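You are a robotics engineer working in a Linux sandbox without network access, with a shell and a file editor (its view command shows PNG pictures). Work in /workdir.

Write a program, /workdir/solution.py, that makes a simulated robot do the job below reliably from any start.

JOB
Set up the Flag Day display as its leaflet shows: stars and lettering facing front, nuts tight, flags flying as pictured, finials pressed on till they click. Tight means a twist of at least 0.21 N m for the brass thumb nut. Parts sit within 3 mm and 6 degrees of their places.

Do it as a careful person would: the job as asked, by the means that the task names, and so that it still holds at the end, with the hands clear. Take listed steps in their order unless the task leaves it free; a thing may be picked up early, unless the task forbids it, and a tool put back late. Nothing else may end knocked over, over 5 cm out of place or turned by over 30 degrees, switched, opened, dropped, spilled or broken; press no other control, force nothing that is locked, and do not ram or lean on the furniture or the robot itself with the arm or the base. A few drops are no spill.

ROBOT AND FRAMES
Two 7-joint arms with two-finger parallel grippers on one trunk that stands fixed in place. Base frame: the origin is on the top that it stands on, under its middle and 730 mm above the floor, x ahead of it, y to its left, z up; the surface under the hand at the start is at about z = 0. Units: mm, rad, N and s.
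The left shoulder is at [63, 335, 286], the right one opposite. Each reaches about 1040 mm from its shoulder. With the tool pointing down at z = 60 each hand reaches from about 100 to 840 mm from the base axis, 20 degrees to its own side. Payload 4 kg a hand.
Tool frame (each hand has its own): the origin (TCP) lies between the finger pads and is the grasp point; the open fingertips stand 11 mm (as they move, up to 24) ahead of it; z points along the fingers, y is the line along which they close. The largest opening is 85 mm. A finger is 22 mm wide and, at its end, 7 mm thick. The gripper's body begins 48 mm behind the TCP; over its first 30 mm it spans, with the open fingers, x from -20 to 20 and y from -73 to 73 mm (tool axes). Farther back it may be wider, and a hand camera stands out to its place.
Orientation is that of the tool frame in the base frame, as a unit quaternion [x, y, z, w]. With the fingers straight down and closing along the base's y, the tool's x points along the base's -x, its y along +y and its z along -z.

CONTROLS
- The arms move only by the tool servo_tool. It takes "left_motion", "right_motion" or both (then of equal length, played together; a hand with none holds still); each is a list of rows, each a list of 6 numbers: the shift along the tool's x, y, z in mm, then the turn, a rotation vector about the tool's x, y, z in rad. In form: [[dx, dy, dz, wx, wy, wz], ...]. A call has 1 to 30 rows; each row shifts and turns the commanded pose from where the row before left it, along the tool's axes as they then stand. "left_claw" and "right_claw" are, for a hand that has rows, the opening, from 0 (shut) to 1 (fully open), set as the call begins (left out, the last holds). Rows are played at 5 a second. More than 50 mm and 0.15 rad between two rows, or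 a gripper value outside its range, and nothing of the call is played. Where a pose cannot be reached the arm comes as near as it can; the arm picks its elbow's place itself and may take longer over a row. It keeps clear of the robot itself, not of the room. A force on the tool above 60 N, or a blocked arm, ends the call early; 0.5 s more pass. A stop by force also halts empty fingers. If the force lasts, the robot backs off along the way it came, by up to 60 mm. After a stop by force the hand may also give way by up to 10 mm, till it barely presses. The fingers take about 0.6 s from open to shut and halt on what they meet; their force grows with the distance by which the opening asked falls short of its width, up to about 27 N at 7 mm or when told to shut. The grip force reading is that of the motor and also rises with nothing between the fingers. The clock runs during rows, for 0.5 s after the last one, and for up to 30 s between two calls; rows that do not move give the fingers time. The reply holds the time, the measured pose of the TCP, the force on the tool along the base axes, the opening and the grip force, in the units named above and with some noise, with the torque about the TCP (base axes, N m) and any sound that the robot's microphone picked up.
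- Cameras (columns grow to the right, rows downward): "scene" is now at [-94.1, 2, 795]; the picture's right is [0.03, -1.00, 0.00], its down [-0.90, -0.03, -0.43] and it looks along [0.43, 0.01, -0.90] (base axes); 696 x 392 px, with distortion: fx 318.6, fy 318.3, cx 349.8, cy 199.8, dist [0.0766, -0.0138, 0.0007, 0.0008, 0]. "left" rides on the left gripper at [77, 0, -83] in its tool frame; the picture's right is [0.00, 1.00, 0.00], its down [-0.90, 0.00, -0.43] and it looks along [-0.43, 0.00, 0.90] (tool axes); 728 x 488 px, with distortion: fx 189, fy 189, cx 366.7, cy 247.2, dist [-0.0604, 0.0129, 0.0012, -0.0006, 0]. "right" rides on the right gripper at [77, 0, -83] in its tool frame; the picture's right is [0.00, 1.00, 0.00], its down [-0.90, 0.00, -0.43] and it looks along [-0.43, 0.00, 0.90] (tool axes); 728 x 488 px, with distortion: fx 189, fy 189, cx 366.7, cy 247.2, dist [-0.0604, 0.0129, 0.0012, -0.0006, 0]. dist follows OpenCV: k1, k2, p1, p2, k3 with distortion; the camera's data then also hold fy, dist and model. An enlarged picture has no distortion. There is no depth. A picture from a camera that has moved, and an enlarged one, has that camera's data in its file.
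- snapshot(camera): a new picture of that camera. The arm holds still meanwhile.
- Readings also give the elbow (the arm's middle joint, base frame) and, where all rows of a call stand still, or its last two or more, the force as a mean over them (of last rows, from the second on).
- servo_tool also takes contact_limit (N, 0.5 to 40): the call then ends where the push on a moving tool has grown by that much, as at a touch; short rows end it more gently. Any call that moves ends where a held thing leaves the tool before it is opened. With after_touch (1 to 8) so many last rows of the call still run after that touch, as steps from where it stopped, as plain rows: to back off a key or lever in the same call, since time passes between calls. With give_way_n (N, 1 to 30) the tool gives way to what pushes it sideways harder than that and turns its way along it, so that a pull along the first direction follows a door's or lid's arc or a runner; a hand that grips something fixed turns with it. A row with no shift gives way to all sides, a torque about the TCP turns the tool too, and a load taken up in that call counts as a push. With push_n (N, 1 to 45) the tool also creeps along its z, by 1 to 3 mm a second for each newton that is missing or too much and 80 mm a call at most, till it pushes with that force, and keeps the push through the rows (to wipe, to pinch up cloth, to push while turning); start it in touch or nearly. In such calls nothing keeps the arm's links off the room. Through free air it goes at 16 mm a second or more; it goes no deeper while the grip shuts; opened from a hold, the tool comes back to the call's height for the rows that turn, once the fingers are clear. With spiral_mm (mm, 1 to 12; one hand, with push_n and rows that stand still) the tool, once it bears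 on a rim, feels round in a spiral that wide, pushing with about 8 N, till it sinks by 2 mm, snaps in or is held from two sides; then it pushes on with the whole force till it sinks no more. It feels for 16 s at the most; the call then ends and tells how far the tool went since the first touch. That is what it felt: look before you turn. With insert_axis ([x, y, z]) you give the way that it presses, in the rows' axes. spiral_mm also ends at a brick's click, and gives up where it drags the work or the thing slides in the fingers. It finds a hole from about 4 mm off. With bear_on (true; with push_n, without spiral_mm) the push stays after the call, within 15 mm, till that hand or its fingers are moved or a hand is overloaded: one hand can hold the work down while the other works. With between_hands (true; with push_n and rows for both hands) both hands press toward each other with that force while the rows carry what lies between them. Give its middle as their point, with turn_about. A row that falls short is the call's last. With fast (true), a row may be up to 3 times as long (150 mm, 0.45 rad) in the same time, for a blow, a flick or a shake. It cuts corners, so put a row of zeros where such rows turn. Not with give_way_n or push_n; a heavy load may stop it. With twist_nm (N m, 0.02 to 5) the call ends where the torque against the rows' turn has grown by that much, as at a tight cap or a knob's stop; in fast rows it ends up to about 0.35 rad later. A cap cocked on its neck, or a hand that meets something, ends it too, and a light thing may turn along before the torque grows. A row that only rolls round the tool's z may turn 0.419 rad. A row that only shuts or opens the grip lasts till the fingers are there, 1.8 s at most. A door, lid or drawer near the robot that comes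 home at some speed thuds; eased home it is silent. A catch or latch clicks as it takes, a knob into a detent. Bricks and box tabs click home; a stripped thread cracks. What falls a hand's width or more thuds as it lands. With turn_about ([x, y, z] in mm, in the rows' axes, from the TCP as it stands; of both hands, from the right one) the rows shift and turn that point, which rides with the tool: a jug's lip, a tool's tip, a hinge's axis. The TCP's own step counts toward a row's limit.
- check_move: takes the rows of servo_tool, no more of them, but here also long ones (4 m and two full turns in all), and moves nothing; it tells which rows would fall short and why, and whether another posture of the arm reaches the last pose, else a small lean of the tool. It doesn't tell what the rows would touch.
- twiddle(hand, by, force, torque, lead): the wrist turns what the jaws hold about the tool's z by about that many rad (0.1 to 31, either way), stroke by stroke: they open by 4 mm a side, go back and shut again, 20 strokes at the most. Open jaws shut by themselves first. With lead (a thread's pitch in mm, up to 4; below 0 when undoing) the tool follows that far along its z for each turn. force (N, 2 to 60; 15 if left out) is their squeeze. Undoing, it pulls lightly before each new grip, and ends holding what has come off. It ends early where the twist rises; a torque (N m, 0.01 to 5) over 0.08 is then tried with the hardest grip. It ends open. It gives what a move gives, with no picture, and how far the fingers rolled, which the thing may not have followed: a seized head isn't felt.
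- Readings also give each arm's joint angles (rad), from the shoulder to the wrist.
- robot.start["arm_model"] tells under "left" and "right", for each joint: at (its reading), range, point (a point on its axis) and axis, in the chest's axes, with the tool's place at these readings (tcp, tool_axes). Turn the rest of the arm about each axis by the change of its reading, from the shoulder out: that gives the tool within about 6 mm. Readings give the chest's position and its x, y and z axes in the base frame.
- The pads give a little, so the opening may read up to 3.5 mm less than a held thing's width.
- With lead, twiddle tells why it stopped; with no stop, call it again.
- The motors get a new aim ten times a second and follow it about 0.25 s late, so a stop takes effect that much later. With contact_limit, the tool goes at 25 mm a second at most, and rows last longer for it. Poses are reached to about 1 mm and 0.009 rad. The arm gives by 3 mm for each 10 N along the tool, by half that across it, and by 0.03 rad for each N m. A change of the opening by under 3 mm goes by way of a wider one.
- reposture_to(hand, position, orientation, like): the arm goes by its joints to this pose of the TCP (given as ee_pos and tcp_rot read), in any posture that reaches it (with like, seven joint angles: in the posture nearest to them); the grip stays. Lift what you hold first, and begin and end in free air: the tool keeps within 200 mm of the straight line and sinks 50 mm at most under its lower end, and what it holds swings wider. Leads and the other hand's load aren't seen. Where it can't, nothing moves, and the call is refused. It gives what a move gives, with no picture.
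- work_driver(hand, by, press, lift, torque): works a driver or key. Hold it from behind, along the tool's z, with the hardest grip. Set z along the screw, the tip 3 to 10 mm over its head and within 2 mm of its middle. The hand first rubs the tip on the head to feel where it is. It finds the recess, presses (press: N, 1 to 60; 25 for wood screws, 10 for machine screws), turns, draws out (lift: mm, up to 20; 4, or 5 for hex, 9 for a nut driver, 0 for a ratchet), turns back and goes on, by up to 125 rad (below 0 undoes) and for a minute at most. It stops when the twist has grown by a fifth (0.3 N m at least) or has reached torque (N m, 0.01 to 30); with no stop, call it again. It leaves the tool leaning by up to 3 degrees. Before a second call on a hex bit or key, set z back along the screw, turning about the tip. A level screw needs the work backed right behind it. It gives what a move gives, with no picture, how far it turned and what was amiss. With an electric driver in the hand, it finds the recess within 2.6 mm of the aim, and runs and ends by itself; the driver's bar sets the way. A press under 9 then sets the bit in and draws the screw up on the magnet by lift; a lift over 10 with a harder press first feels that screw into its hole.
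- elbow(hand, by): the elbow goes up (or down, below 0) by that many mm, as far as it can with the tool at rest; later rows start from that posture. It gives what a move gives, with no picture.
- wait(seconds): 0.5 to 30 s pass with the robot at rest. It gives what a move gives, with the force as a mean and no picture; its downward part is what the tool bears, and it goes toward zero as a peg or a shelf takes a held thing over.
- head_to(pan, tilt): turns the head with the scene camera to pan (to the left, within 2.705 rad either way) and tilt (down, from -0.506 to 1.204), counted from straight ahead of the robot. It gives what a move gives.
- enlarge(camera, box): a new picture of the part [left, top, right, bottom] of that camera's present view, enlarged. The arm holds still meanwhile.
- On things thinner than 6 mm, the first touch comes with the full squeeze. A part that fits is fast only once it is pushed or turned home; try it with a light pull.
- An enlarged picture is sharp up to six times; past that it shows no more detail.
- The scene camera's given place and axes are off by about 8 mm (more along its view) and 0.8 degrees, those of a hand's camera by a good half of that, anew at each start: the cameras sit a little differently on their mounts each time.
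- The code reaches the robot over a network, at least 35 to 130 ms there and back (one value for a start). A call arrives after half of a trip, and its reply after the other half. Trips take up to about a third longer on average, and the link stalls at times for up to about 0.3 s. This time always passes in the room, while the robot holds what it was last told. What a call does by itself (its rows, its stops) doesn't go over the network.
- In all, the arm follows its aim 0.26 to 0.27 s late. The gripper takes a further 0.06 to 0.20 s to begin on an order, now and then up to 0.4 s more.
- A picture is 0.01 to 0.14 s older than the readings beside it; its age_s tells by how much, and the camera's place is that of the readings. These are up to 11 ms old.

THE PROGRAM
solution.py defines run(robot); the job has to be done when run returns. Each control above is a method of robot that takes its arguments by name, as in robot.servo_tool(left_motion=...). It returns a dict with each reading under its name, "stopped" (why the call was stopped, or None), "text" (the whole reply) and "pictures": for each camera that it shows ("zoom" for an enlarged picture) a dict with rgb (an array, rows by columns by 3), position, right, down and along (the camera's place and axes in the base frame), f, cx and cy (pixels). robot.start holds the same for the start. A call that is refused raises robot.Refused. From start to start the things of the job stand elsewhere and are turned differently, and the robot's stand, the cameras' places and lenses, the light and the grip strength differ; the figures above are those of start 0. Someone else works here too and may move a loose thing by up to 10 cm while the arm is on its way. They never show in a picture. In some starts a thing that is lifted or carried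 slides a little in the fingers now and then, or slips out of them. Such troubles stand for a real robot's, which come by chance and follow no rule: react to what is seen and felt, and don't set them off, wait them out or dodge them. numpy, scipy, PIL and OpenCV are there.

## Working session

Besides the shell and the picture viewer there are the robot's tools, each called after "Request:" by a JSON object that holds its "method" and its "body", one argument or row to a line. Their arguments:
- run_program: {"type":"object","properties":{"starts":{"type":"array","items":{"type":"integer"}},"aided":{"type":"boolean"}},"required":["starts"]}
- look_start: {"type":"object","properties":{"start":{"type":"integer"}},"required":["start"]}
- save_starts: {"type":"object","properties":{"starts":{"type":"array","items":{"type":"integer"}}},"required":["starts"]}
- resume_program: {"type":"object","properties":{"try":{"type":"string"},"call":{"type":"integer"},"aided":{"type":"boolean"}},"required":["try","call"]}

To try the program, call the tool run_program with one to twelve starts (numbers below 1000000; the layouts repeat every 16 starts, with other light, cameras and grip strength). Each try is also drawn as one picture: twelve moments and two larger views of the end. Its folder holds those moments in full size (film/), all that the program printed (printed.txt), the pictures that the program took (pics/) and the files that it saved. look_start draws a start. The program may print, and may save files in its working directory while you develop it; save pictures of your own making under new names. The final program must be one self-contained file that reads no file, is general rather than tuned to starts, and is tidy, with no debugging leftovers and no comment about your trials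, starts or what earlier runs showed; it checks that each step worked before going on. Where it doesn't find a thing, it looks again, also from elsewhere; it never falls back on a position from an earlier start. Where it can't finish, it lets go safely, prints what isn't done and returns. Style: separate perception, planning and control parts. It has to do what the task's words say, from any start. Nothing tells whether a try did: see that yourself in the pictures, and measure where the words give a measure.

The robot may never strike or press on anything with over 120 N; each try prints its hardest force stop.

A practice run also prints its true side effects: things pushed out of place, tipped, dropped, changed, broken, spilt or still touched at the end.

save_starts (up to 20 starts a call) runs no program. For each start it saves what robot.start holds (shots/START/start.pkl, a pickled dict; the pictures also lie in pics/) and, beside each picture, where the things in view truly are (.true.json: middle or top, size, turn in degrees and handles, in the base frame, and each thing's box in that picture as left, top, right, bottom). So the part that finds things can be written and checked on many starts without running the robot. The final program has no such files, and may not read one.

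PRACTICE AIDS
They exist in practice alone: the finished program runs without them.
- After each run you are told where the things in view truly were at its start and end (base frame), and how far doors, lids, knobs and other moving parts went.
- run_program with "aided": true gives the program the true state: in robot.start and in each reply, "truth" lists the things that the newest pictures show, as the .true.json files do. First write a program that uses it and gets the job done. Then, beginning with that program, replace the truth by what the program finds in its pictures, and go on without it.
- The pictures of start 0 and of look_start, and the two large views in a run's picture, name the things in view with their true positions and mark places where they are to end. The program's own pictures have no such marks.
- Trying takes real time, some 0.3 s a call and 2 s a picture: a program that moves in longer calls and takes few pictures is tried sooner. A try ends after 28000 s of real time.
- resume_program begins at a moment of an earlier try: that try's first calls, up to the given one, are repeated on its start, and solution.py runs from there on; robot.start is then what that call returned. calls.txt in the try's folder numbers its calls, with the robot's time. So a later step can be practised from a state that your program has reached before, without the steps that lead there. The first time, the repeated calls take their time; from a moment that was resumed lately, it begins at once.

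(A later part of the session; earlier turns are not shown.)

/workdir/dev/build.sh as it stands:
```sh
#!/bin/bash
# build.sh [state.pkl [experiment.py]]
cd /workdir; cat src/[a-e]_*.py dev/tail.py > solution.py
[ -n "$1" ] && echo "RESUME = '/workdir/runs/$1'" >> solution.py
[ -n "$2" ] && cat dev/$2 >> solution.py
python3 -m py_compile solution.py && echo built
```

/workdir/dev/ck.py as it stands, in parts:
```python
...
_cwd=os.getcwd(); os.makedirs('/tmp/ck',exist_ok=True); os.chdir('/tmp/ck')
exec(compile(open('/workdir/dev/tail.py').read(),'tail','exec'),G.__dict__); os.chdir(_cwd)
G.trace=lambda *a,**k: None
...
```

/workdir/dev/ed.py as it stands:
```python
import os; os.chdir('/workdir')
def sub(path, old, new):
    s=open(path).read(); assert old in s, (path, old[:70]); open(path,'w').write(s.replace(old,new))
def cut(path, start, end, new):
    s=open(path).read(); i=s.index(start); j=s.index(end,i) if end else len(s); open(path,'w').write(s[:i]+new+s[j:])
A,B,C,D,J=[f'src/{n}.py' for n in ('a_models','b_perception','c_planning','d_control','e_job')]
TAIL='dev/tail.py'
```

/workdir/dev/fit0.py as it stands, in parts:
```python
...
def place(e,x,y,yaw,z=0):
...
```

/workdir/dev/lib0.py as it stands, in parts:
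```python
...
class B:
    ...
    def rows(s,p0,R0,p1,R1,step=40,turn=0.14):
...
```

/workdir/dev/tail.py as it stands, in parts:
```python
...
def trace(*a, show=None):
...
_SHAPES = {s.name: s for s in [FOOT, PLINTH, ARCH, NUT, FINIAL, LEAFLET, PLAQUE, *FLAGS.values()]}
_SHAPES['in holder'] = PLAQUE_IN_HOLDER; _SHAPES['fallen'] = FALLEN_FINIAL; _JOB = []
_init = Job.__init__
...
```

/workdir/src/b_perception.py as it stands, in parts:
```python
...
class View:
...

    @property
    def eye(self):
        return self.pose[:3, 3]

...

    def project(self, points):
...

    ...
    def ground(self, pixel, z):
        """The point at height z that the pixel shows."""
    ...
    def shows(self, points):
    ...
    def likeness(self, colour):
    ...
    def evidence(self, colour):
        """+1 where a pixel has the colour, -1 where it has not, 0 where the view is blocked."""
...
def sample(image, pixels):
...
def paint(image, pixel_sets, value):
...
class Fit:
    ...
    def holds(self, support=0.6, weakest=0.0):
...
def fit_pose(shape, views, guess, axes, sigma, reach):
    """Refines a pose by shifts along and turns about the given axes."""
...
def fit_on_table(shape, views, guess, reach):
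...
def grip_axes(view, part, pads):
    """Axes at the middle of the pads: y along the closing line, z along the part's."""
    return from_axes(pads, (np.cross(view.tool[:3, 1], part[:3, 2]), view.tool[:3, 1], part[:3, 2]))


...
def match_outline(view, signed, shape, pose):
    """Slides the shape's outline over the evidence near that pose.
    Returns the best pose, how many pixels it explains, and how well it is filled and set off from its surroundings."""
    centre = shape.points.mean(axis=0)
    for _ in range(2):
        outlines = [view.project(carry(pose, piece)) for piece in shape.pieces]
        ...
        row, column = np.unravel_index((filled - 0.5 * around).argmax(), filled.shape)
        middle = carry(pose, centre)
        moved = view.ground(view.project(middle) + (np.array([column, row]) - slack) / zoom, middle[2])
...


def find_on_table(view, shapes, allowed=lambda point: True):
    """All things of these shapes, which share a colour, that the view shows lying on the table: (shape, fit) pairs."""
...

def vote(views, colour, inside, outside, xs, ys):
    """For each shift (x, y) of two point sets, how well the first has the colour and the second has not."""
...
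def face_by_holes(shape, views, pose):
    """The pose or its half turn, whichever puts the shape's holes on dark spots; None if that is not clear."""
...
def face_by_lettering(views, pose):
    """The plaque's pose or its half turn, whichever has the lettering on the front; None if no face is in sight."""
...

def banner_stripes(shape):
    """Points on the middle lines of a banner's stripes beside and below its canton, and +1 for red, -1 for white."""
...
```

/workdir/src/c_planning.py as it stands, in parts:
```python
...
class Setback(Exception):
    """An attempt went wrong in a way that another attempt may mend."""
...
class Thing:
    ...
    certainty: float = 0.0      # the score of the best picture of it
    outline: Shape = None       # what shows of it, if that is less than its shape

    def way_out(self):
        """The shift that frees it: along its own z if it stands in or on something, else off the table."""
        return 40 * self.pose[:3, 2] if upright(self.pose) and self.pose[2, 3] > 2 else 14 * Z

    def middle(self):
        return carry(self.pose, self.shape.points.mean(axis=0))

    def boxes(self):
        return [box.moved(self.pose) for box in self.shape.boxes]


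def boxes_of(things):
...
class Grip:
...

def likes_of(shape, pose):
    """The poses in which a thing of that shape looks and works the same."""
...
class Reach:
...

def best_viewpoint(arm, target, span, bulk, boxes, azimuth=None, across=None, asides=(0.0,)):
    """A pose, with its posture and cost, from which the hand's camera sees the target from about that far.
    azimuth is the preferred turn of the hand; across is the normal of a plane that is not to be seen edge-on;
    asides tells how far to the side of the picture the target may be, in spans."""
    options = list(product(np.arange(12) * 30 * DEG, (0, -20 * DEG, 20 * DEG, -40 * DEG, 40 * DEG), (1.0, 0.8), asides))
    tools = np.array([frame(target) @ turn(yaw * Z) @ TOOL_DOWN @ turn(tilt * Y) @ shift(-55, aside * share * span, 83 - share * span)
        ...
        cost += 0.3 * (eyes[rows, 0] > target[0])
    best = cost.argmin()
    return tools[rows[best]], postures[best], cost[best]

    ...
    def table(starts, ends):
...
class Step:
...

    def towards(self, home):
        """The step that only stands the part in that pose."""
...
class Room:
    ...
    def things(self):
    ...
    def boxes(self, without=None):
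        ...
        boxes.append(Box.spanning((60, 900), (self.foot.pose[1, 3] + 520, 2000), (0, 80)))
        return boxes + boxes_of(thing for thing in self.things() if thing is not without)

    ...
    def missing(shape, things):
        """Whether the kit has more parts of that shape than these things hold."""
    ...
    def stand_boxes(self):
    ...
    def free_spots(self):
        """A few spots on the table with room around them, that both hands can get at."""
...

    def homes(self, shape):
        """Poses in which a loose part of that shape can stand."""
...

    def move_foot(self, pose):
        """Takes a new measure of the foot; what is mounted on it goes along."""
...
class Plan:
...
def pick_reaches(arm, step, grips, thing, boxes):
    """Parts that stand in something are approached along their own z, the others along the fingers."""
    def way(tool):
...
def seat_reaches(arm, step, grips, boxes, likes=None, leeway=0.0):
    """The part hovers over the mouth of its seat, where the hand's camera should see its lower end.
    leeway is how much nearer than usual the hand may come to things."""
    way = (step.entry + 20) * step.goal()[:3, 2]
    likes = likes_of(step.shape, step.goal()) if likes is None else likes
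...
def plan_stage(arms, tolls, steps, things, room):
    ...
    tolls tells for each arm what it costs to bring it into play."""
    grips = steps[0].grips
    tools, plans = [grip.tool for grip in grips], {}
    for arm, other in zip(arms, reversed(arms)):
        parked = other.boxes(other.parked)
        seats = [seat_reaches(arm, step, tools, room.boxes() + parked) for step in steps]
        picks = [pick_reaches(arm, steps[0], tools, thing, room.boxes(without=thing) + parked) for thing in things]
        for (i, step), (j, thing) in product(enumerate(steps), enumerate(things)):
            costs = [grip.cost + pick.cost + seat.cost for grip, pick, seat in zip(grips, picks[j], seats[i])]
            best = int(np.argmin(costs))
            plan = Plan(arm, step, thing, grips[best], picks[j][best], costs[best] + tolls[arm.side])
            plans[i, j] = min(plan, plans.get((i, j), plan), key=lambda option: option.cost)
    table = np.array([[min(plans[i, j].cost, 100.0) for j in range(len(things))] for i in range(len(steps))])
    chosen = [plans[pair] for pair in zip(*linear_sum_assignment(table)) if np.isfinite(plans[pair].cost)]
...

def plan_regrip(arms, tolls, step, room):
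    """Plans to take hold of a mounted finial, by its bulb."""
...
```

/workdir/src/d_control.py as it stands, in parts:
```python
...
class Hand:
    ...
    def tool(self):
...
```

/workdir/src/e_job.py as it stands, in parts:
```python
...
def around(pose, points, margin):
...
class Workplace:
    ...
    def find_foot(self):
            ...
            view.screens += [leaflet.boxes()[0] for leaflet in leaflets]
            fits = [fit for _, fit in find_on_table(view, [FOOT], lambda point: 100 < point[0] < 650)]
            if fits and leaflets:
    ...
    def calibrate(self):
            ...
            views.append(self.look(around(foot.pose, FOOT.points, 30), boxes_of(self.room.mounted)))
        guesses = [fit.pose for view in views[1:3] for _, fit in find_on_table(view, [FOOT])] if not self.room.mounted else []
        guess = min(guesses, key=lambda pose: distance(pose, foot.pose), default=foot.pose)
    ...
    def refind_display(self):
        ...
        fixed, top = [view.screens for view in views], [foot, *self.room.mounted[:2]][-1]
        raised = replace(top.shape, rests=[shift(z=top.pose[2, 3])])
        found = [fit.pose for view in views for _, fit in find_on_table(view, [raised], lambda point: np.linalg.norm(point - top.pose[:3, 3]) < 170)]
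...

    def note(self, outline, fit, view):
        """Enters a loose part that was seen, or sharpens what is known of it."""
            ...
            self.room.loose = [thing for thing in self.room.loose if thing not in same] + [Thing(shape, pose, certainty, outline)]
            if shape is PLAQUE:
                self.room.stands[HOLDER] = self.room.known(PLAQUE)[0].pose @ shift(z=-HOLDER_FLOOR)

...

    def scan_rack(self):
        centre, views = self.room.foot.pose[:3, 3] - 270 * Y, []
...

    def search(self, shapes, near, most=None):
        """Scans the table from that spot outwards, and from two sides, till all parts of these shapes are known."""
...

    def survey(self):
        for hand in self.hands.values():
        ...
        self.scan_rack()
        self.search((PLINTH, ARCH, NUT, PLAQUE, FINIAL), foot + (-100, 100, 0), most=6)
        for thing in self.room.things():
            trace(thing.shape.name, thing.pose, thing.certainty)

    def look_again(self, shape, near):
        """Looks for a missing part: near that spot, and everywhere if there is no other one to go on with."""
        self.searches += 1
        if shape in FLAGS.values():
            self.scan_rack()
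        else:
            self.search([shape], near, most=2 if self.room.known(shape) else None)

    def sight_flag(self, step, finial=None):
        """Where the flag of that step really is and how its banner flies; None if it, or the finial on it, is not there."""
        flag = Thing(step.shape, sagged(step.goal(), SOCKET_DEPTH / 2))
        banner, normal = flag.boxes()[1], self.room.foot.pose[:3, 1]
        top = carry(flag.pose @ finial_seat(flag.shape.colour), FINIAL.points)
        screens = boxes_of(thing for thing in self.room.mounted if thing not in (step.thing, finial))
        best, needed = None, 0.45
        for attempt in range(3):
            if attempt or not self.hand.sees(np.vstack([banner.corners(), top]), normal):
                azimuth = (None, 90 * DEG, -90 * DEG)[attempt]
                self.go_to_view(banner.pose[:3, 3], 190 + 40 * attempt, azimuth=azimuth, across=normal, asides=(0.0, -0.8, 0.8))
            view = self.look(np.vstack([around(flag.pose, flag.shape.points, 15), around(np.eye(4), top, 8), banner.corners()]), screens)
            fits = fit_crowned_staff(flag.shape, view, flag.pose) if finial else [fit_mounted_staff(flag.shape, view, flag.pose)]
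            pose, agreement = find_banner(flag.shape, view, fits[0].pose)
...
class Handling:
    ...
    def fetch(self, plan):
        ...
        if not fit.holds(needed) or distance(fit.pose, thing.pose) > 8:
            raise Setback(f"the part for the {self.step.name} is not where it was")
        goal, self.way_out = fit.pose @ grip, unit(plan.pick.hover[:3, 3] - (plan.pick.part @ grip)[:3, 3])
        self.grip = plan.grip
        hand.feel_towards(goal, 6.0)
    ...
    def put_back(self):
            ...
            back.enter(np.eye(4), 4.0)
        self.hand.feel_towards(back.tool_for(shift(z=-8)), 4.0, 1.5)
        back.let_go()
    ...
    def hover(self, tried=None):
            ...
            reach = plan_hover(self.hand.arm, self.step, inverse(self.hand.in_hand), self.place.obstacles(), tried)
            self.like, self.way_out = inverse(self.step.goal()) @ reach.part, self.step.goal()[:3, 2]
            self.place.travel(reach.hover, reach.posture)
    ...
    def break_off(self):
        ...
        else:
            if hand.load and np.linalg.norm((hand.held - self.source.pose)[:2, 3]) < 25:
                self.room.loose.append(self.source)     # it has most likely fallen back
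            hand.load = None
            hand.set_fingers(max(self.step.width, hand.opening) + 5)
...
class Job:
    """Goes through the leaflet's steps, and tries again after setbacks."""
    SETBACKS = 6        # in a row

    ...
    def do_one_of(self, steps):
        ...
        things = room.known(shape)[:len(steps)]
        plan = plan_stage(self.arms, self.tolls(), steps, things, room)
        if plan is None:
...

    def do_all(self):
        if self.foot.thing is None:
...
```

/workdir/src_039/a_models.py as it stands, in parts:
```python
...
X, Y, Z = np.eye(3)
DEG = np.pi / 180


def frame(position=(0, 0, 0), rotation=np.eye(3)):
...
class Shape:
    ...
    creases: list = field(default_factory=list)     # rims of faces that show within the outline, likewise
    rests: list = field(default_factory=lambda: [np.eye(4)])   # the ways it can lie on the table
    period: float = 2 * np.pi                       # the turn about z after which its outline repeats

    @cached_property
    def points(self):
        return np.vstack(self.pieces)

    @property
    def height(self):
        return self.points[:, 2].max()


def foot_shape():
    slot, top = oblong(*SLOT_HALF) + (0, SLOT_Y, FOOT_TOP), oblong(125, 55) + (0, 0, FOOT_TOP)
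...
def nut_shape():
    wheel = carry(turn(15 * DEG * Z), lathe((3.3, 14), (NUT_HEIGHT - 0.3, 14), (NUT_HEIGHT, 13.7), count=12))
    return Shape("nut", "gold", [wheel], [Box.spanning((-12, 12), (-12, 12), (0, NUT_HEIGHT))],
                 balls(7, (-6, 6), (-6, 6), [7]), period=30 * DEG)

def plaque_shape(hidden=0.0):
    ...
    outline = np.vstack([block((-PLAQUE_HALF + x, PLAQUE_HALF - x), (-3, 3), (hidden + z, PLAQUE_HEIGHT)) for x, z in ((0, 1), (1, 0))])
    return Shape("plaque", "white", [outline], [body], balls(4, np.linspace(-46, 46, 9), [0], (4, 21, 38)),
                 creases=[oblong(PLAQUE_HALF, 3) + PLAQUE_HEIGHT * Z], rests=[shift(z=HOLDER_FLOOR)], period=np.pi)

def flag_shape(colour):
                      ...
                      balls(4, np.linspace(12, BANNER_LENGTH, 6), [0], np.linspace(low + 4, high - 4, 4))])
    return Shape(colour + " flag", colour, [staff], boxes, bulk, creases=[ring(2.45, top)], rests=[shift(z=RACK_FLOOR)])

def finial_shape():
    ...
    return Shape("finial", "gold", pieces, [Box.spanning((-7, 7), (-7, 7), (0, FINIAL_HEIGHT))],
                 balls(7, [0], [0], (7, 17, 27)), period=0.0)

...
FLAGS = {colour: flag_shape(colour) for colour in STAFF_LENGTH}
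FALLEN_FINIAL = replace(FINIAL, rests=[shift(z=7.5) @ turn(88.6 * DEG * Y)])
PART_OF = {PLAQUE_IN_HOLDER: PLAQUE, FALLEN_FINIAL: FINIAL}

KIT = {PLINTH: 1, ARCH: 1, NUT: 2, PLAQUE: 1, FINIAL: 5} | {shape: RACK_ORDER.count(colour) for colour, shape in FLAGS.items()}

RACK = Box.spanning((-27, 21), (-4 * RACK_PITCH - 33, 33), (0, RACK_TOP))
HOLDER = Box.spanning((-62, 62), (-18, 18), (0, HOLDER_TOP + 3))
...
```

View /tmp/a.png

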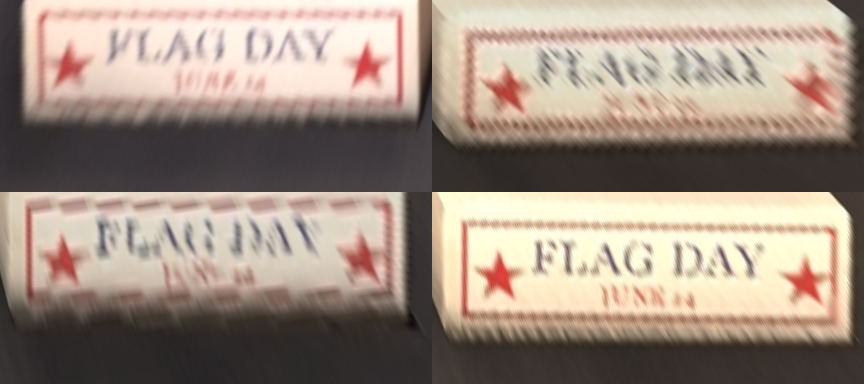

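```bash
cd /workdir/dev; cat > /tmp/e3.py <<'E'
import sys; sys.path.insert(0,'/workdir/dev')
from ed import *
# ---- models
sub(A,'''    rests: list = field(default_factory=lambda: [np.eye(4)])   # the ways it can lie on the table
''','''    falls: list = field(default_factory=list)       # how else it can lie on the table; the nearest to standing first
''')
sub(A,'''DEG = np.pi / 180
''','''DEG = np.pi / 180
LEVEL = np.eye(4)
''')
sub(A,'''    return Shape("nut", "gold", [wheel], [Box.spanning((-12, 12), (-12, 12), (0, NUT_HEIGHT))],
                 balls(7, (-6, 6), (-6, 6), [7]), period=30 * DEG)''','''    falls = [shift(z=13.7) @ turn(90 * DEG * Y), shift(z=NUT_HEIGHT) @ turn(np.pi * Y)]
    return Shape("nut", "gold", [wheel, lathe((0, 8), (3.3, 8), count=24)], [Box.spanning((-12, 12), (-12, 12), (0, NUT_HEIGHT))],
                 balls(7, (-6, 6), (-6, 6), [7]), falls=falls, period=30 * DEG)''')
sub(A,'''    return Shape("plaque", "white", [outline], [body], balls(4, np.linspace(-46, 46, 9), [0], (4, 21, 38)),
                 creases=[oblong(PLAQUE_HALF, 3) + PLAQUE_HEIGHT * Z], rests=[shift(z=HOLDER_FLOOR)], period=np.pi)''',
'''    on_end = [shift(z=PLAQUE_HALF) @ turn(sense * 90 * DEG * Y) for sense in (1, -1)]
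    flat = [shift(z=3) @ turn(sense * 90 * DEG * X) for sense in (1, -1)]
    return Shape("plaque", "white", [outline], [body], balls(4, np.linspace(-46, 46, 9), [0], (4, 21, 38)),
                 creases=[oblong(PLAQUE_HALF, 3) + PLAQUE_HEIGHT * Z], falls=on_end + flat, period=np.pi)''')
sub(A,'creases=[ring(2.45, top)], rests=[shift(z=RACK_FLOOR)])','creases=[ring(2.45, top)])')
sub(A,'balls(7, [0], [0], (7, 17, 27)), period=0.0)','balls(7, [0], [0], (7, 17, 27)), falls=[shift(z=7.5) @ turn(88.6 * DEG * Y)], period=0.0)')
sub(A,'''FALLEN_FINIAL = replace(FINIAL, rests=[shift(z=7.5) @ turn(88.6 * DEG * Y)])
PART_OF = {PLAQUE_IN_HOLDER: PLAQUE, FALLEN_FINIAL: FINIAL}
''','')
sub(A,'''RACK = Box.spanning(''','''
def standing(shape):
    """What shows of a part as the kit is laid out, and its pose over the table."""
    return (PLAQUE_IN_HOLDER, shift(z=HOLDER_FLOOR)) if shape is PLAQUE else (shape, LEVEL)


def ways_to_lie(shape):
    return [standing(shape)] + [(shape, rest) for rest in shape.falls]


RACK = Box.spanning(''')
# ---- perception
cut(B,'def find_on_table(view, shapes','def vote(','''def find_on_table(view, ways, allowed=lambda point: True):
    """All things that the view shows lying on the table in one of these ways, which are (shape, rest) pairs of one colour.
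    Returns (shape, fit) pairs."""
    colour, found = ways[0][0].colour, []
    signed = view.evidence(colour)
    if colour == "white":
        signed = cv2.morphologyEx(signed, cv2.MORPH_CLOSE, np.ones((5, 5)))
    for _ in range(2):
        count, labels, stats, centres = cv2.connectedComponentsWithStats((signed > 0.2).astype(np.uint8))
        known = len(found)
        for blob in sorted(range(1, count), key=lambda k: -stats[k, cv2.CC_STAT_AREA])[:25]:
            trials = [(shape, *match_outline(view, signed, shape, pose)) for shape, rest in ways
                      for pose in guesses_for(view, shape, rest, centres[blob], stats[blob, cv2.CC_STAT_AREA], allowed)]
            trials = [trial for trial in trials if trial[3] > 0.25 and trial[4] > 0.25]
            for shape, pose, *_ in sorted(trials, key=lambda trial: -trial[2] * (1 + trial[4]))[:2]:
                fit = fit_on_table(shape, [view], pose, 8 if shape.period else 3)
                if fit.holds(0.5):
                    found.append((shape, fit))
                    paint(signed, [view.project(carry(fit.pose, 1.1 * piece)) for piece in shape.pieces], -0.3)
                    break
        if len(found) == known:
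            break
    return found


def guesses_for(view, shape, rest, pixel, area, allowed):
    """Poses in which the shape, resting that way, would give a blob of about that area at that pixel."""
    middle = carry(rest, shape.middle)
    spot = view.ground(pixel, middle[2])
    if area < 12 or not allowed(spot):
        return
    period = shape.period if abs(rest[2, 2]) > 0.9 else 2 * np.pi
    for yaw in np.arange(0, period + 1e-3 * (period == 0), 12 * DEG):
        pose = on_table(spot[0], spot[1], yaw) @ shift(-middle[0], -middle[1]) @ rest
        if view.depth(carry(pose, shape.points)).min() > 20:
            full = cv2.contourArea(cv2.convexHull(view.project(carry(pose, shape.points)).astype(np.float32)))
            if 0.3 < area / max(full, 1) < 3:
                yield pose


def locate_loose(shape, views, guess, stands):
    """How a part near that pose lies, from views of two sides: on the table in any way, or else propped up on something.
    stands are boxes that it may stick in. Returns what shows of it, and the fit."""
    def near(point):
        return np.linalg.norm((point - carry(guess, shape.middle))[:2]) < 25 + shape.reach / 2

    def variants(view, pose):
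        middle = carry(pose, shape.middle)
        return [(view, pose), (view, frame(middle) @ turn(np.pi * Z) @ frame(-middle) @ pose)][:1 + (abs(pose[2, 2]) < 0.9)]

    def propped(view, pose, height):
        middle = carry(pose, shape.middle)
        raised = view.ground(view.project(middle), middle[2] + height)
        return fit_pose(shape, views, frame(raised - middle) @ pose, frame(raised), (10, 10, 10, 0.3, 0.3, 0.3), 3 + shape.reach / 8)

    starts = [(shape, views[0], guess)] + [(outline, *variant) for view, way in product(views, ways_to_lie(shape))
                                           for outline, fit in find_on_table(view, [way], near) for variant in variants(view, fit.pose)]
    for view in views:
        view.screens += stands
    outline, flat = max(((outline, fit_on_table(outline, views, pose, 3)) for outline, _, pose in starts), key=lambda pair: pair[1].score)
    if flat.holds(0.9):
        return outline, flat
    free = max((propped(view, pose, height) for (_, view, pose), height in product(starts, (0, 8, 16, 32))), key=lambda fit: fit.score)
    return (shape, free) if free.support > flat.support + 0.08 else (outline, flat)


''')
sub(A,'''    @property
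    def height(self):''','''    @cached_property
    def middle(self):
        return (self.points.min(axis=0) + self.points.max(axis=0)) / 2

    @cached_property
    def reach(self):
        return np.linalg.norm(self.points - self.middle, axis=1).max()

    @property
    def height(self):''')
sub(B,'''    centre = shape.points.mean(axis=0)
    for _ in range(2):''','''    for _ in range(2):''')
sub(B,'middle = carry(pose, centre)','middle = carry(pose, shape.middle)')
sub(B,'''def banner_stripes(shape):''','''def face_by_stars(views, pose):
    """Of the four poses that give the plaque this outline, the one that has its red stars where they belong; None if none shows."""
    def redness(option):
        seen = [[sample(view.likeness("red"), view.project(carry(option, star))).mean() for star in stars] for view in views
                if option[:3, 1] @ unit(option[:3, 3] - view.eye) > 0.2]
        return max((min(both) for both in seen), default=0.0)

    stars = [np.array(list(product(x + np.linspace(-4, 4, 9), [-3.0], np.linspace(23, 31, 9)))) for x in (-37, 37)]
    best = max((pose @ frame(PLAQUE.middle) @ turn(np.pi * axis) @ frame(-PLAQUE.middle) for axis in (0 * X, X, Y, Z)), key=redness)
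    trace("stars", redness(best))
    return best if redness(best) > 0.12 else None


def banner_stripes(shape):''')
sub(B,'''    """Axes at the middle of the pads: y along the closing line, z along the part's."""
    return from_axes(pads, (np.cross(view.tool[:3, 1], part[:3, 2]), view.tool[:3, 1], part[:3, 2]))''',
'''    """Axes at the middle of the pads: y along the closing line, z along the part's (or its x, if it is held by its top and bottom)."""
    closing = view.tool[:3, 1]
    along = part[:3, 2] if abs(closing @ part[:3, 2]) < 0.7 else part[:3, 0]
    return from_axes(pads, (np.cross(closing, along), closing, along))''')
sub(B,'''    if shape is PLAQUE:
        return locate_held_plaque''','''    if shape is PLAQUE and abs(view.tool[:3, 1] @ guess[:3, 1]) > 0.7:
        return locate_held_plaque''')
# ---- planning
sub(C,'''    outline: Shape = None       # what shows of it, if that is less than its shape
''','''    outline: Shape = None       # what shows of it, if that is less than its shape
    face_known: bool = True     # whether it is known which side is its front
''')
sub(C,'return carry(self.pose, self.shape.points.mean(axis=0))','return carry(self.pose, self.shape.middle)')
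sub(C,'''    def boxes(self):
        return [box.moved(self.pose) for box in self.shape.boxes]
''','''    def overlaps(self, other):
        """Whether the two are one thing, seen twice."""
        return self is other or self.shape.colour == other.shape.colour and np.linalg.norm(self.middle() - other.middle()) < 13

    def boxes(self):
        return [box.moved(self.pose) for box in self.shape.boxes]
''')
sub(C,'return boxes + boxes_of(thing for thing in self.things() if thing is not without)','return boxes + boxes_of(thing for thing in self.things() if not (without and without.overlaps(thing)))')
sub(C,'''def likes_of(shape, pose):''','''def turning_grips(width, spots):
    """Grips from all around, for turning a part over. spots are poses in it, with y the closing line, that the pads should cover."""
    return [Grip(spot @ turn(tilt * DEG * Y) @ shift(aside, 0, depth - fingertip(width)), 0.1 * (5 - min(depth, 11 - abs(aside))) + 0.01 * abs(aside))
            for spot, tilt, depth, aside in product(spots, range(0, 360, 45), (1.5, 3, 5), range(-9, 10, 3))]


TURNING = {NUT: (28, [shift(z=8.6)]), FINIAL: (16, [shift(z=19)]),
           PLAQUE: (PLAQUE_HEIGHT, [shift(x, 0, PLAQUE_HEIGHT / 2) @ turn(sense * 90 * DEG * X) for x, sense in product((-20, 20), (-1, 1))])}


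def likes_of(shape, pose):''')
sub(C,'''azimuth=None, across=None, asides=(0.0,)):''','''azimuth=None, across=None, side=None, asides=(0.0,)):''')
sub(C,'''across is the normal of a plane that is not to be seen edge-on;
''','''across is the normal of a plane that is not to be seen edge-on;
    side is the direction from which it is best seen at a slant;
''')
sub(C,'''    best = cost.argmin()
    return tools[rows[best]]''','''    if side is not None:
        cost += 4 * np.abs(unit(eyes[rows] - target) @ side - 0.6)
    best = cost.argmin()
    return tools[rows[best]]''')
sub(C,'''    def towards(self, home):''','''    def way_out(self):
        """The direction from which the part comes to its seat."""
        return self.goal()[:3, 2] if self.entry > 1 else Z

    def towards(self, home):''')
sub(C,'way = (step.entry + 20) * step.goal()[:3, 2]','way = (step.entry + 20) * step.way_out()')
cut(C,'    def homes(self, shape):','    def move_foot(','''    def detours(self, step):
        """Lists of steps that only set the part of that step down elsewhere or turned; those that leave it readiest come first."""
        shape = step.shape
        if shape in FLAGS.values():
            slots = [self.stands[RACK] @ rack_slot(number) for number, colour in enumerate(RACK_ORDER) if colour == shape.colour]
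            taken = [thing.pose for thing in self.loose if upright(thing.pose)]
            return [[step.towards(slot) for slot in slots if all(distance(slot, pose) > 20 for pose in taken)]]
        if shape in TURNING:
            step = replace(step, width=TURNING[shape][0], grips=turning_grips(*TURNING[shape]))
        places = [on_table(x, y, heading(self.foot.pose) + yaw) for (x, y, _), yaw in product(self.free_spots(), (0, np.pi))]
        return [[step.towards(place @ rest) for place in places] for rest in [LEVEL] * (shape is not PLAQUE) + shape.falls]

''')
sub(C,'''    grips = steps[0].grips
    tools, plans = [grip.tool for grip in grips], {}
    for arm, other in zip(arms, reversed(arms)):
        parked = other.boxes(other.parked)
        seats = [seat_reaches(arm, step, tools, room.boxes() + parked) for step in steps]
        picks = [pick_reaches(arm, steps[0], tools, thing, room.boxes(without=thing) + parked) for thing in things]
        for (i, step), (j, thing) in product(enumerate(steps), enumerate(things)):
            costs = [grip.cost + pick.cost + seat.cost for grip, pick, seat in zip(grips, picks[j], seats[i])]
            best = int(np.argmin(costs))
            plan = Plan(arm, step, thing, grips[best], picks[j][best], costs[best] + tolls[arm.side])
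            plans[i, j] = min(plan, plans.get((i, j), plan), key=lambda option: option.cost)
''','''    grips, plans = steps[0].grips, {}
    for arm, other in zip(arms, reversed(arms)):
        parked = other.boxes(other.parked)
        picks = [pick_reaches(arm, steps[0], [grip.tool for grip in grips], thing, room.boxes(without=thing) + parked) for thing in things]
        usable = [k for k in range(len(grips)) if any(np.isfinite(reaches[k].cost) for reaches in picks)] or [0]
        seats = [seat_reaches(arm, step, [grips[k].tool for k in usable], room.boxes() + parked) for step in steps]
        for (i, step), (j, thing) in product(enumerate(steps), enumerate(things)):
            cost, best = min((grips[k].cost + picks[j][k].cost + seat.cost, k) for k, seat in zip(usable, seats[i]))
            plan = Plan(arm, step, thing, grips[best], picks[j][best], cost + tolls[arm.side])
            plans[i, j] = min(plan, plans.get((i, j), plan), key=lambda option: option.cost)
''')
sub(C,'''def plan_regrip(''','''def plan_detour(arms, tolls, step, things, room):
    """Plans to bring one of the things, which cannot be seated from where they lie, nearer to that; None if there is no way."""
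    best, least = None, np.inf
    for rank, steps in enumerate(room.detours(step)):
        plan = plan_stage(arms, tolls, steps, things[:1], room) if steps and 1.5 * rank < least else None
        if plan and plan.cost + 1.5 * rank < least:
            best, least = plan, plan.cost + 1.5 * rank
    return best


def plan_regrip(''')
# ---- job
sub(J,'find_on_table(view, [FOOT], lambda','find_on_table(view, [standing(FOOT)], lambda')
sub(J,'find_on_table(view, [FOOT])]','find_on_table(view, [standing(FOOT)])]')
sub(J,'raised = replace(top.shape, rests=[shift(z=top.pose[2, 3])])','raised = (top.shape, shift(z=top.pose[2, 3]))')
cut(J,'    def note(self, outline, fit, view):','    def scan_rack(self):','''    def note(self, outline, fit, views):
        """Enters a loose part that was seen, or sharpens what is known of it."""
        thing = Thing(PLAQUE if outline is PLAQUE_IN_HOLDER else outline, fit.pose, fit.score, outline)
        if outline is ARCH:
            thing.pose = face_by_holes(ARCH, views, fit.pose)
        elif outline is PLAQUE_IN_HOLDER:
            thing.pose = face_by_lettering(views, fit.pose) if fit.holds(0.85, 0.6) and fit.count > 22 else None
        elif outline is PLAQUE:
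            faced = face_by_stars(views, fit.pose)
            thing.pose, thing.face_known = (fit.pose, False) if faced is None else (faced, True)
        if thing.pose is None:
            return
        same = [known for known in self.room.known(thing.shape) if np.linalg.norm(known.middle() - thing.middle()) < 16]
        if all(known.certainty < thing.certainty for known in same):
            self.room.loose = [known for known in self.room.loose if known not in same] + [thing]
            if outline is PLAQUE_IN_HOLDER:
                self.room.stands[HOLDER] = self.room.known(PLAQUE)[0].pose @ shift(z=-HOLDER_FLOOR)

    def overlook(self, centre, azimuth=None):
        """A view of the table around that spot."""
        self.go_to_view(centre * (1, 1, 0), 330, azimuth=azimuth)
        return self.look(square(centre, 170), boxes_of(self.room.mounted))

    def scan(self, centre):
        """Notes the parts that stand around that spot."""
        view = self.overlook(centre)
        for shapes in ([PLINTH], [ARCH], [NUT, FINIAL], [PLAQUE]):
            for outline, fit in find_on_table(view, [standing(shape) for shape in shapes], self.on_free_table):
                trace("seen", outline.name, fit.pose, fit)
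                self.note(outline, fit, [view])

    def examine(self, thing):
        """Looks from two sides how a loose part really lies; forgets it if it is not there."""
        shape, views = thing.shape, []
        across = unit(thing.pose[:3, 1] * (1, 1, 0) + 0.2 * Y)
        try:
            for side in (across, -across):
                self.go_to_view(thing.middle(), 210 + shape.reach, side=side)
                views.append(self.look(around(thing.pose, shape.points, 25), boxes_of(self.room.mounted)))
        finally:
            self.room.loose.remove(thing)
        outline, fit = locate_loose(shape, views, thing.pose, self.room.stand_boxes())
        trace("examined", outline.name, fit.pose, fit, show=(views[0], outline, fit.pose))
        trace("examined", show=(views[1], outline, fit.pose))
        if fit.holds(0.7):
            self.note(outline, fit, views)

''')
cut(J,'    def search(self, shapes, near, most=None):','    def survey(self):','''    def spots_from(self, near):
        """Spots that cover the table, from that one outwards."""
        spots = [np.array([x, self.room.foot.pose[1, 3] + dy, 0.0]) for x, dy in product((190, 420), (-220, -20, 180, 380))]
        return [near] + sorted(spots, key=lambda spot: np.linalg.norm(spot - near))

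''')
sub(J,'''        self.search((PLINTH, ARCH, NUT, PLAQUE, FINIAL), foot + (-100, 100, 0), most=6)
''','''        for spot in self.spots_from(foot + (-100, 100, 0))[:6]:
            if any(self.room.missing(shape, self.room.things()) for shape in KIT if shape not in FLAGS.values()):
                with suppress(Setback):
                    self.scan(spot)
''')
cut(J,'    def look_again(self, shape, near):','    def sight_flag(','''    def look_again(self, shape, near):
        """Looks for a missing part, from ever other sides: near that spot, and everywhere if there is no other one to go on with."""
        def unclaimed(point):
            return self.on_free_table(point) and all(np.linalg.norm((point - thing.middle())[:2]) > 12 for thing in self.room.loose)

        self.searches += 1
        if shape in FLAGS.values():
            return self.scan_rack()
        known, spots = len(self.room.known(shape)), self.spots_from(near)
        itinerary = [(0.0, near), (2.0, near)] + ([] if known else list(product((0.0, 2.0), spots[1:])))
        for azimuth, spot in itinerary:
            with suppress(Setback):
                found = find_on_table(self.overlook(spot, azimuth + self.searches), ways_to_lie(shape), unclaimed)
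                for _, fit in sorted(found, key=lambda pair: -pair[1].score)[:2]:
                    trace("seen", shape.name, fit.pose, fit)
                    self.room.loose.append(Thing(shape, fit.pose))
                    self.examine(self.room.loose[-1])
                    if len(self.room.known(shape)) > known:
                        return

''')
sub(J,'''            raise Setback(f"the part for the {self.step.name} is not where it was")
''','''            raise Setback(f"the part for the {self.step.name} is not where it was")
        self.room.loose = [other for other in self.room.loose if not thing.overlaps(other)]
''')
sub(J,'self.hand.feel_towards(back.tool_for(shift(z=-8)), 4.0, 1.5)','self.hand.feel_towards(frame(-8 * back.way_out) @ back.tool_for(LEVEL), 4.0, 1.5)')
sub(J,'''reach.part, self.step.goal()[:3, 2]''','''reach.part, self.step.way_out()''')
sub(J,'''            if hand.load and np.linalg.norm((hand.held - self.source.pose)[:2, 3]) < 25:
                self.room.loose.append(self.source)     # it has most likely fallen back
''','')
cut(J,'''        plan = plan_stage(self.arms, self.tolls(), steps, things, room)''','    def do_all(self):','''        plan = plan_stage(self.arms, self.tolls(), steps, things, room) if things[0].face_known else None
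        if plan is None:
            self.make_ready(steps[0], things)
            raise Setback(f"the part for the {steps[0].name} had to be moved first")
        handling = self.fetch(plan)
        handling.seat()
        handling.let_go()
        self.handling, self.last_spot = None, plan.step.goal()[:3, 3]
        handling.inspect()
        self.last_spot = None

    def fetch(self, plan):
        trace("plan", plan.step.name, plan.arm.side, plan.cost, plan.grip.tool, plan.step.goal())
        self.place.take_over(self.place.hands[plan.arm.side])
        self.handling = Handling(self.place, plan.step)
        self.handling.fetch(plan)
        return self.handling

    def make_ready(self, step, things):
        """Moves or turns a part that cannot be seated from where it lies."""
        room = self.place.room
        plan = plan_detour(self.arms, self.tolls(), step, things, room)
        if plan is None:
            room.loose.remove(things[0])
            raise Setback(f"the part for the {step.name} cannot be got at")
        handling = self.fetch(plan)
        handling.source, handling.taken_at = replace(plan.thing, pose=plan.step.seat, outline=None), None
        handling.put_back()
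        self.handling = None
        if step.shape not in FLAGS.values():
            self.place.examine(room.loose[-1])

''')
sub(J,'SETBACKS = 6 ','SETBACKS = 10 ')
sub(TAIL,"_SHAPES['in holder'] = PLAQUE_IN_HOLDER; _SHAPES['fallen'] = FALLEN_FINIAL;","_SHAPES['in holder'] = PLAQUE_IN_HOLDER;")
E
python3 /tmp/e3.py; grep -n "PART_OF\|FALLEN\|\.rests\|\.search(\|homes(" ../src/*.py; ./build.sh; cat t37.py | head -30; cat cases.py
```

```text
built
from cases import *
C=[c for c in cases() if c.kind=='in hand' and c.k==0 and any(a in c.step.shape.name for a in sys.argv[1:])]
def loc(c,v,guess): return locate_held(c.step.shape,v,guess,carry(v.tool,(fingertip(c.step.width)-8)*Z),2.0)
for c in sorted(C,key=lambda c:c.step.shape.name):
    v=load(c.run,c.n); sh=c.step.shape; g=v.tool@v.in_hand; f=loc(c,v,g); pads=frame(carry(v.tool,(fingertip(c.step.width)-8)*Z),v.tool[:3,:3])
    out=''
    for dz,pv in (((0,.03),(0,-.08),(0,.08),(0,-.15)) if 'flag' in sh.name else ((4,0),(8,0),(3,-.15))):
        q=pads@turn(pv*Y)@inverse(pads)@f.pose@shift(z=dz); h=loc(c,v,q); out+=' %.1f(%.2f)'%(distance(h.pose,f.pose),h.support)
    print('%-24s %.2f/%.2f n%3d'%(c.name[:24],f.support,f.weakest,f.count),(inverse(g)@f.pose)[:3,3].round(1),out)
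from off import *
import re,os
from scipy.spatial.transform import Rotation as Rot
def pose_of(s):
    v=[float(x) for x in s.replace('|',' ').split()]; return frame(v[:3],Rot.from_euler('xyz',np.array(v[3:])*DEG).as_matrix())
def cases(prefixes=('030','031')):
    out=[]
    for d in sorted(d for p in prefixes for d in glob.glob(f'/workdir/runs/{p}_*')):
        run=d.split('/')[-1]; foot,stages=leaflet_steps(); steps={s.name:s for st in stages for s in st}; cal={}; n=0; side='right'; step=None; first={}
        for l in open(d+'/log.txt'):
            if m:=re.match(r"(\d+) enlar \{'(\w+)'",l): n=int(m[1]); side=m[2]
            elif m:=re.match(r'\* calibrated <(.*?)>',l): cal[side]=pose_of(m[1])
            elif m:=re.match(r'\* plan (.*) (left|right) [\d.]+ <(.*?)>',l): step=steps[m[1].replace('standing ','')]; grip=pose_of(m[3]); first={}
            elif m:=re.match(r'\* (in hand|base|pick|inspect|flag) ',l):
                if step is None: continue
                k=first[m[1]]=first.get(m[1],-1)+1
                foot.thing=Thing(FOOT,cal[side])
                for s in steps.values():
                    g=s.goal(); s.thing=Thing(s.shape,sagged(g,15) if s.shape in FLAGS.values() else g)
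                pm=re.search(r'<(.*?)>',l)
                out.append(types.SimpleNamespace(run=run,n=n,kind=m[1],k=k,step=step,side=side,base=step.base.thing.pose,goal=step.thing.pose,line=l,pose=pm and pose_of(pm[1]),grip=grip,
                    sup=float(re.search(r'sup ([\d.]+)',l)[1]),name='%s:%d %s'%(run[1:].replace('_start','/'),n,step.name.replace('finial of the','F'))))
    return out
if __name__=='__main__':
    from collections import Counter
    print(Counter((c.kind,c.step.shape.name,c.k==0) for c in cases()))
```

```bash
cd /workdir; ls; wc -l src/*.py; ls dev | tr '\n' ' '; df -h /workdir | tail -1
```

```text
__pycache__
dev
pics
runs
shots
solution.py
src
src_039
start0
   372 src/a_models.py
   637 src/b_perception.py
   584 src/c_planning.py
   225 src/d_control.py
   778 src/e_job.py
  2596 total
__pycache__ build.sh cal0.npy cal8.npy cal8b.npy cases.py ck.py dry.py e1.py ed.py fit0.py kin0.py lib0.py log.sh m8.pkl mont.py off.py shapefit.py sum.sh t0.py t1.py t10.py t11.py t12.py t13.py t14.py t15.py t16.py t17.py t18.py t19.py t2.py t20.py t21.py t22.py t23.py t24.py t25.py t26.py t27.py t28.py t29.py t3.py t30.py t31.py t32.py t33.py t34.py t35.py t36.py t37.py t38.py t39.py t4.py t40.py t41.py t42.py t43.py t44.py t45.py t46.py t47.py t48.py t49.py t5.py t50.py t51.py t6.py t7.py t8.py t9.py tail.py x1.py x2.py x3.py /dev/vda        252G  7.2G   74G   9% /
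```

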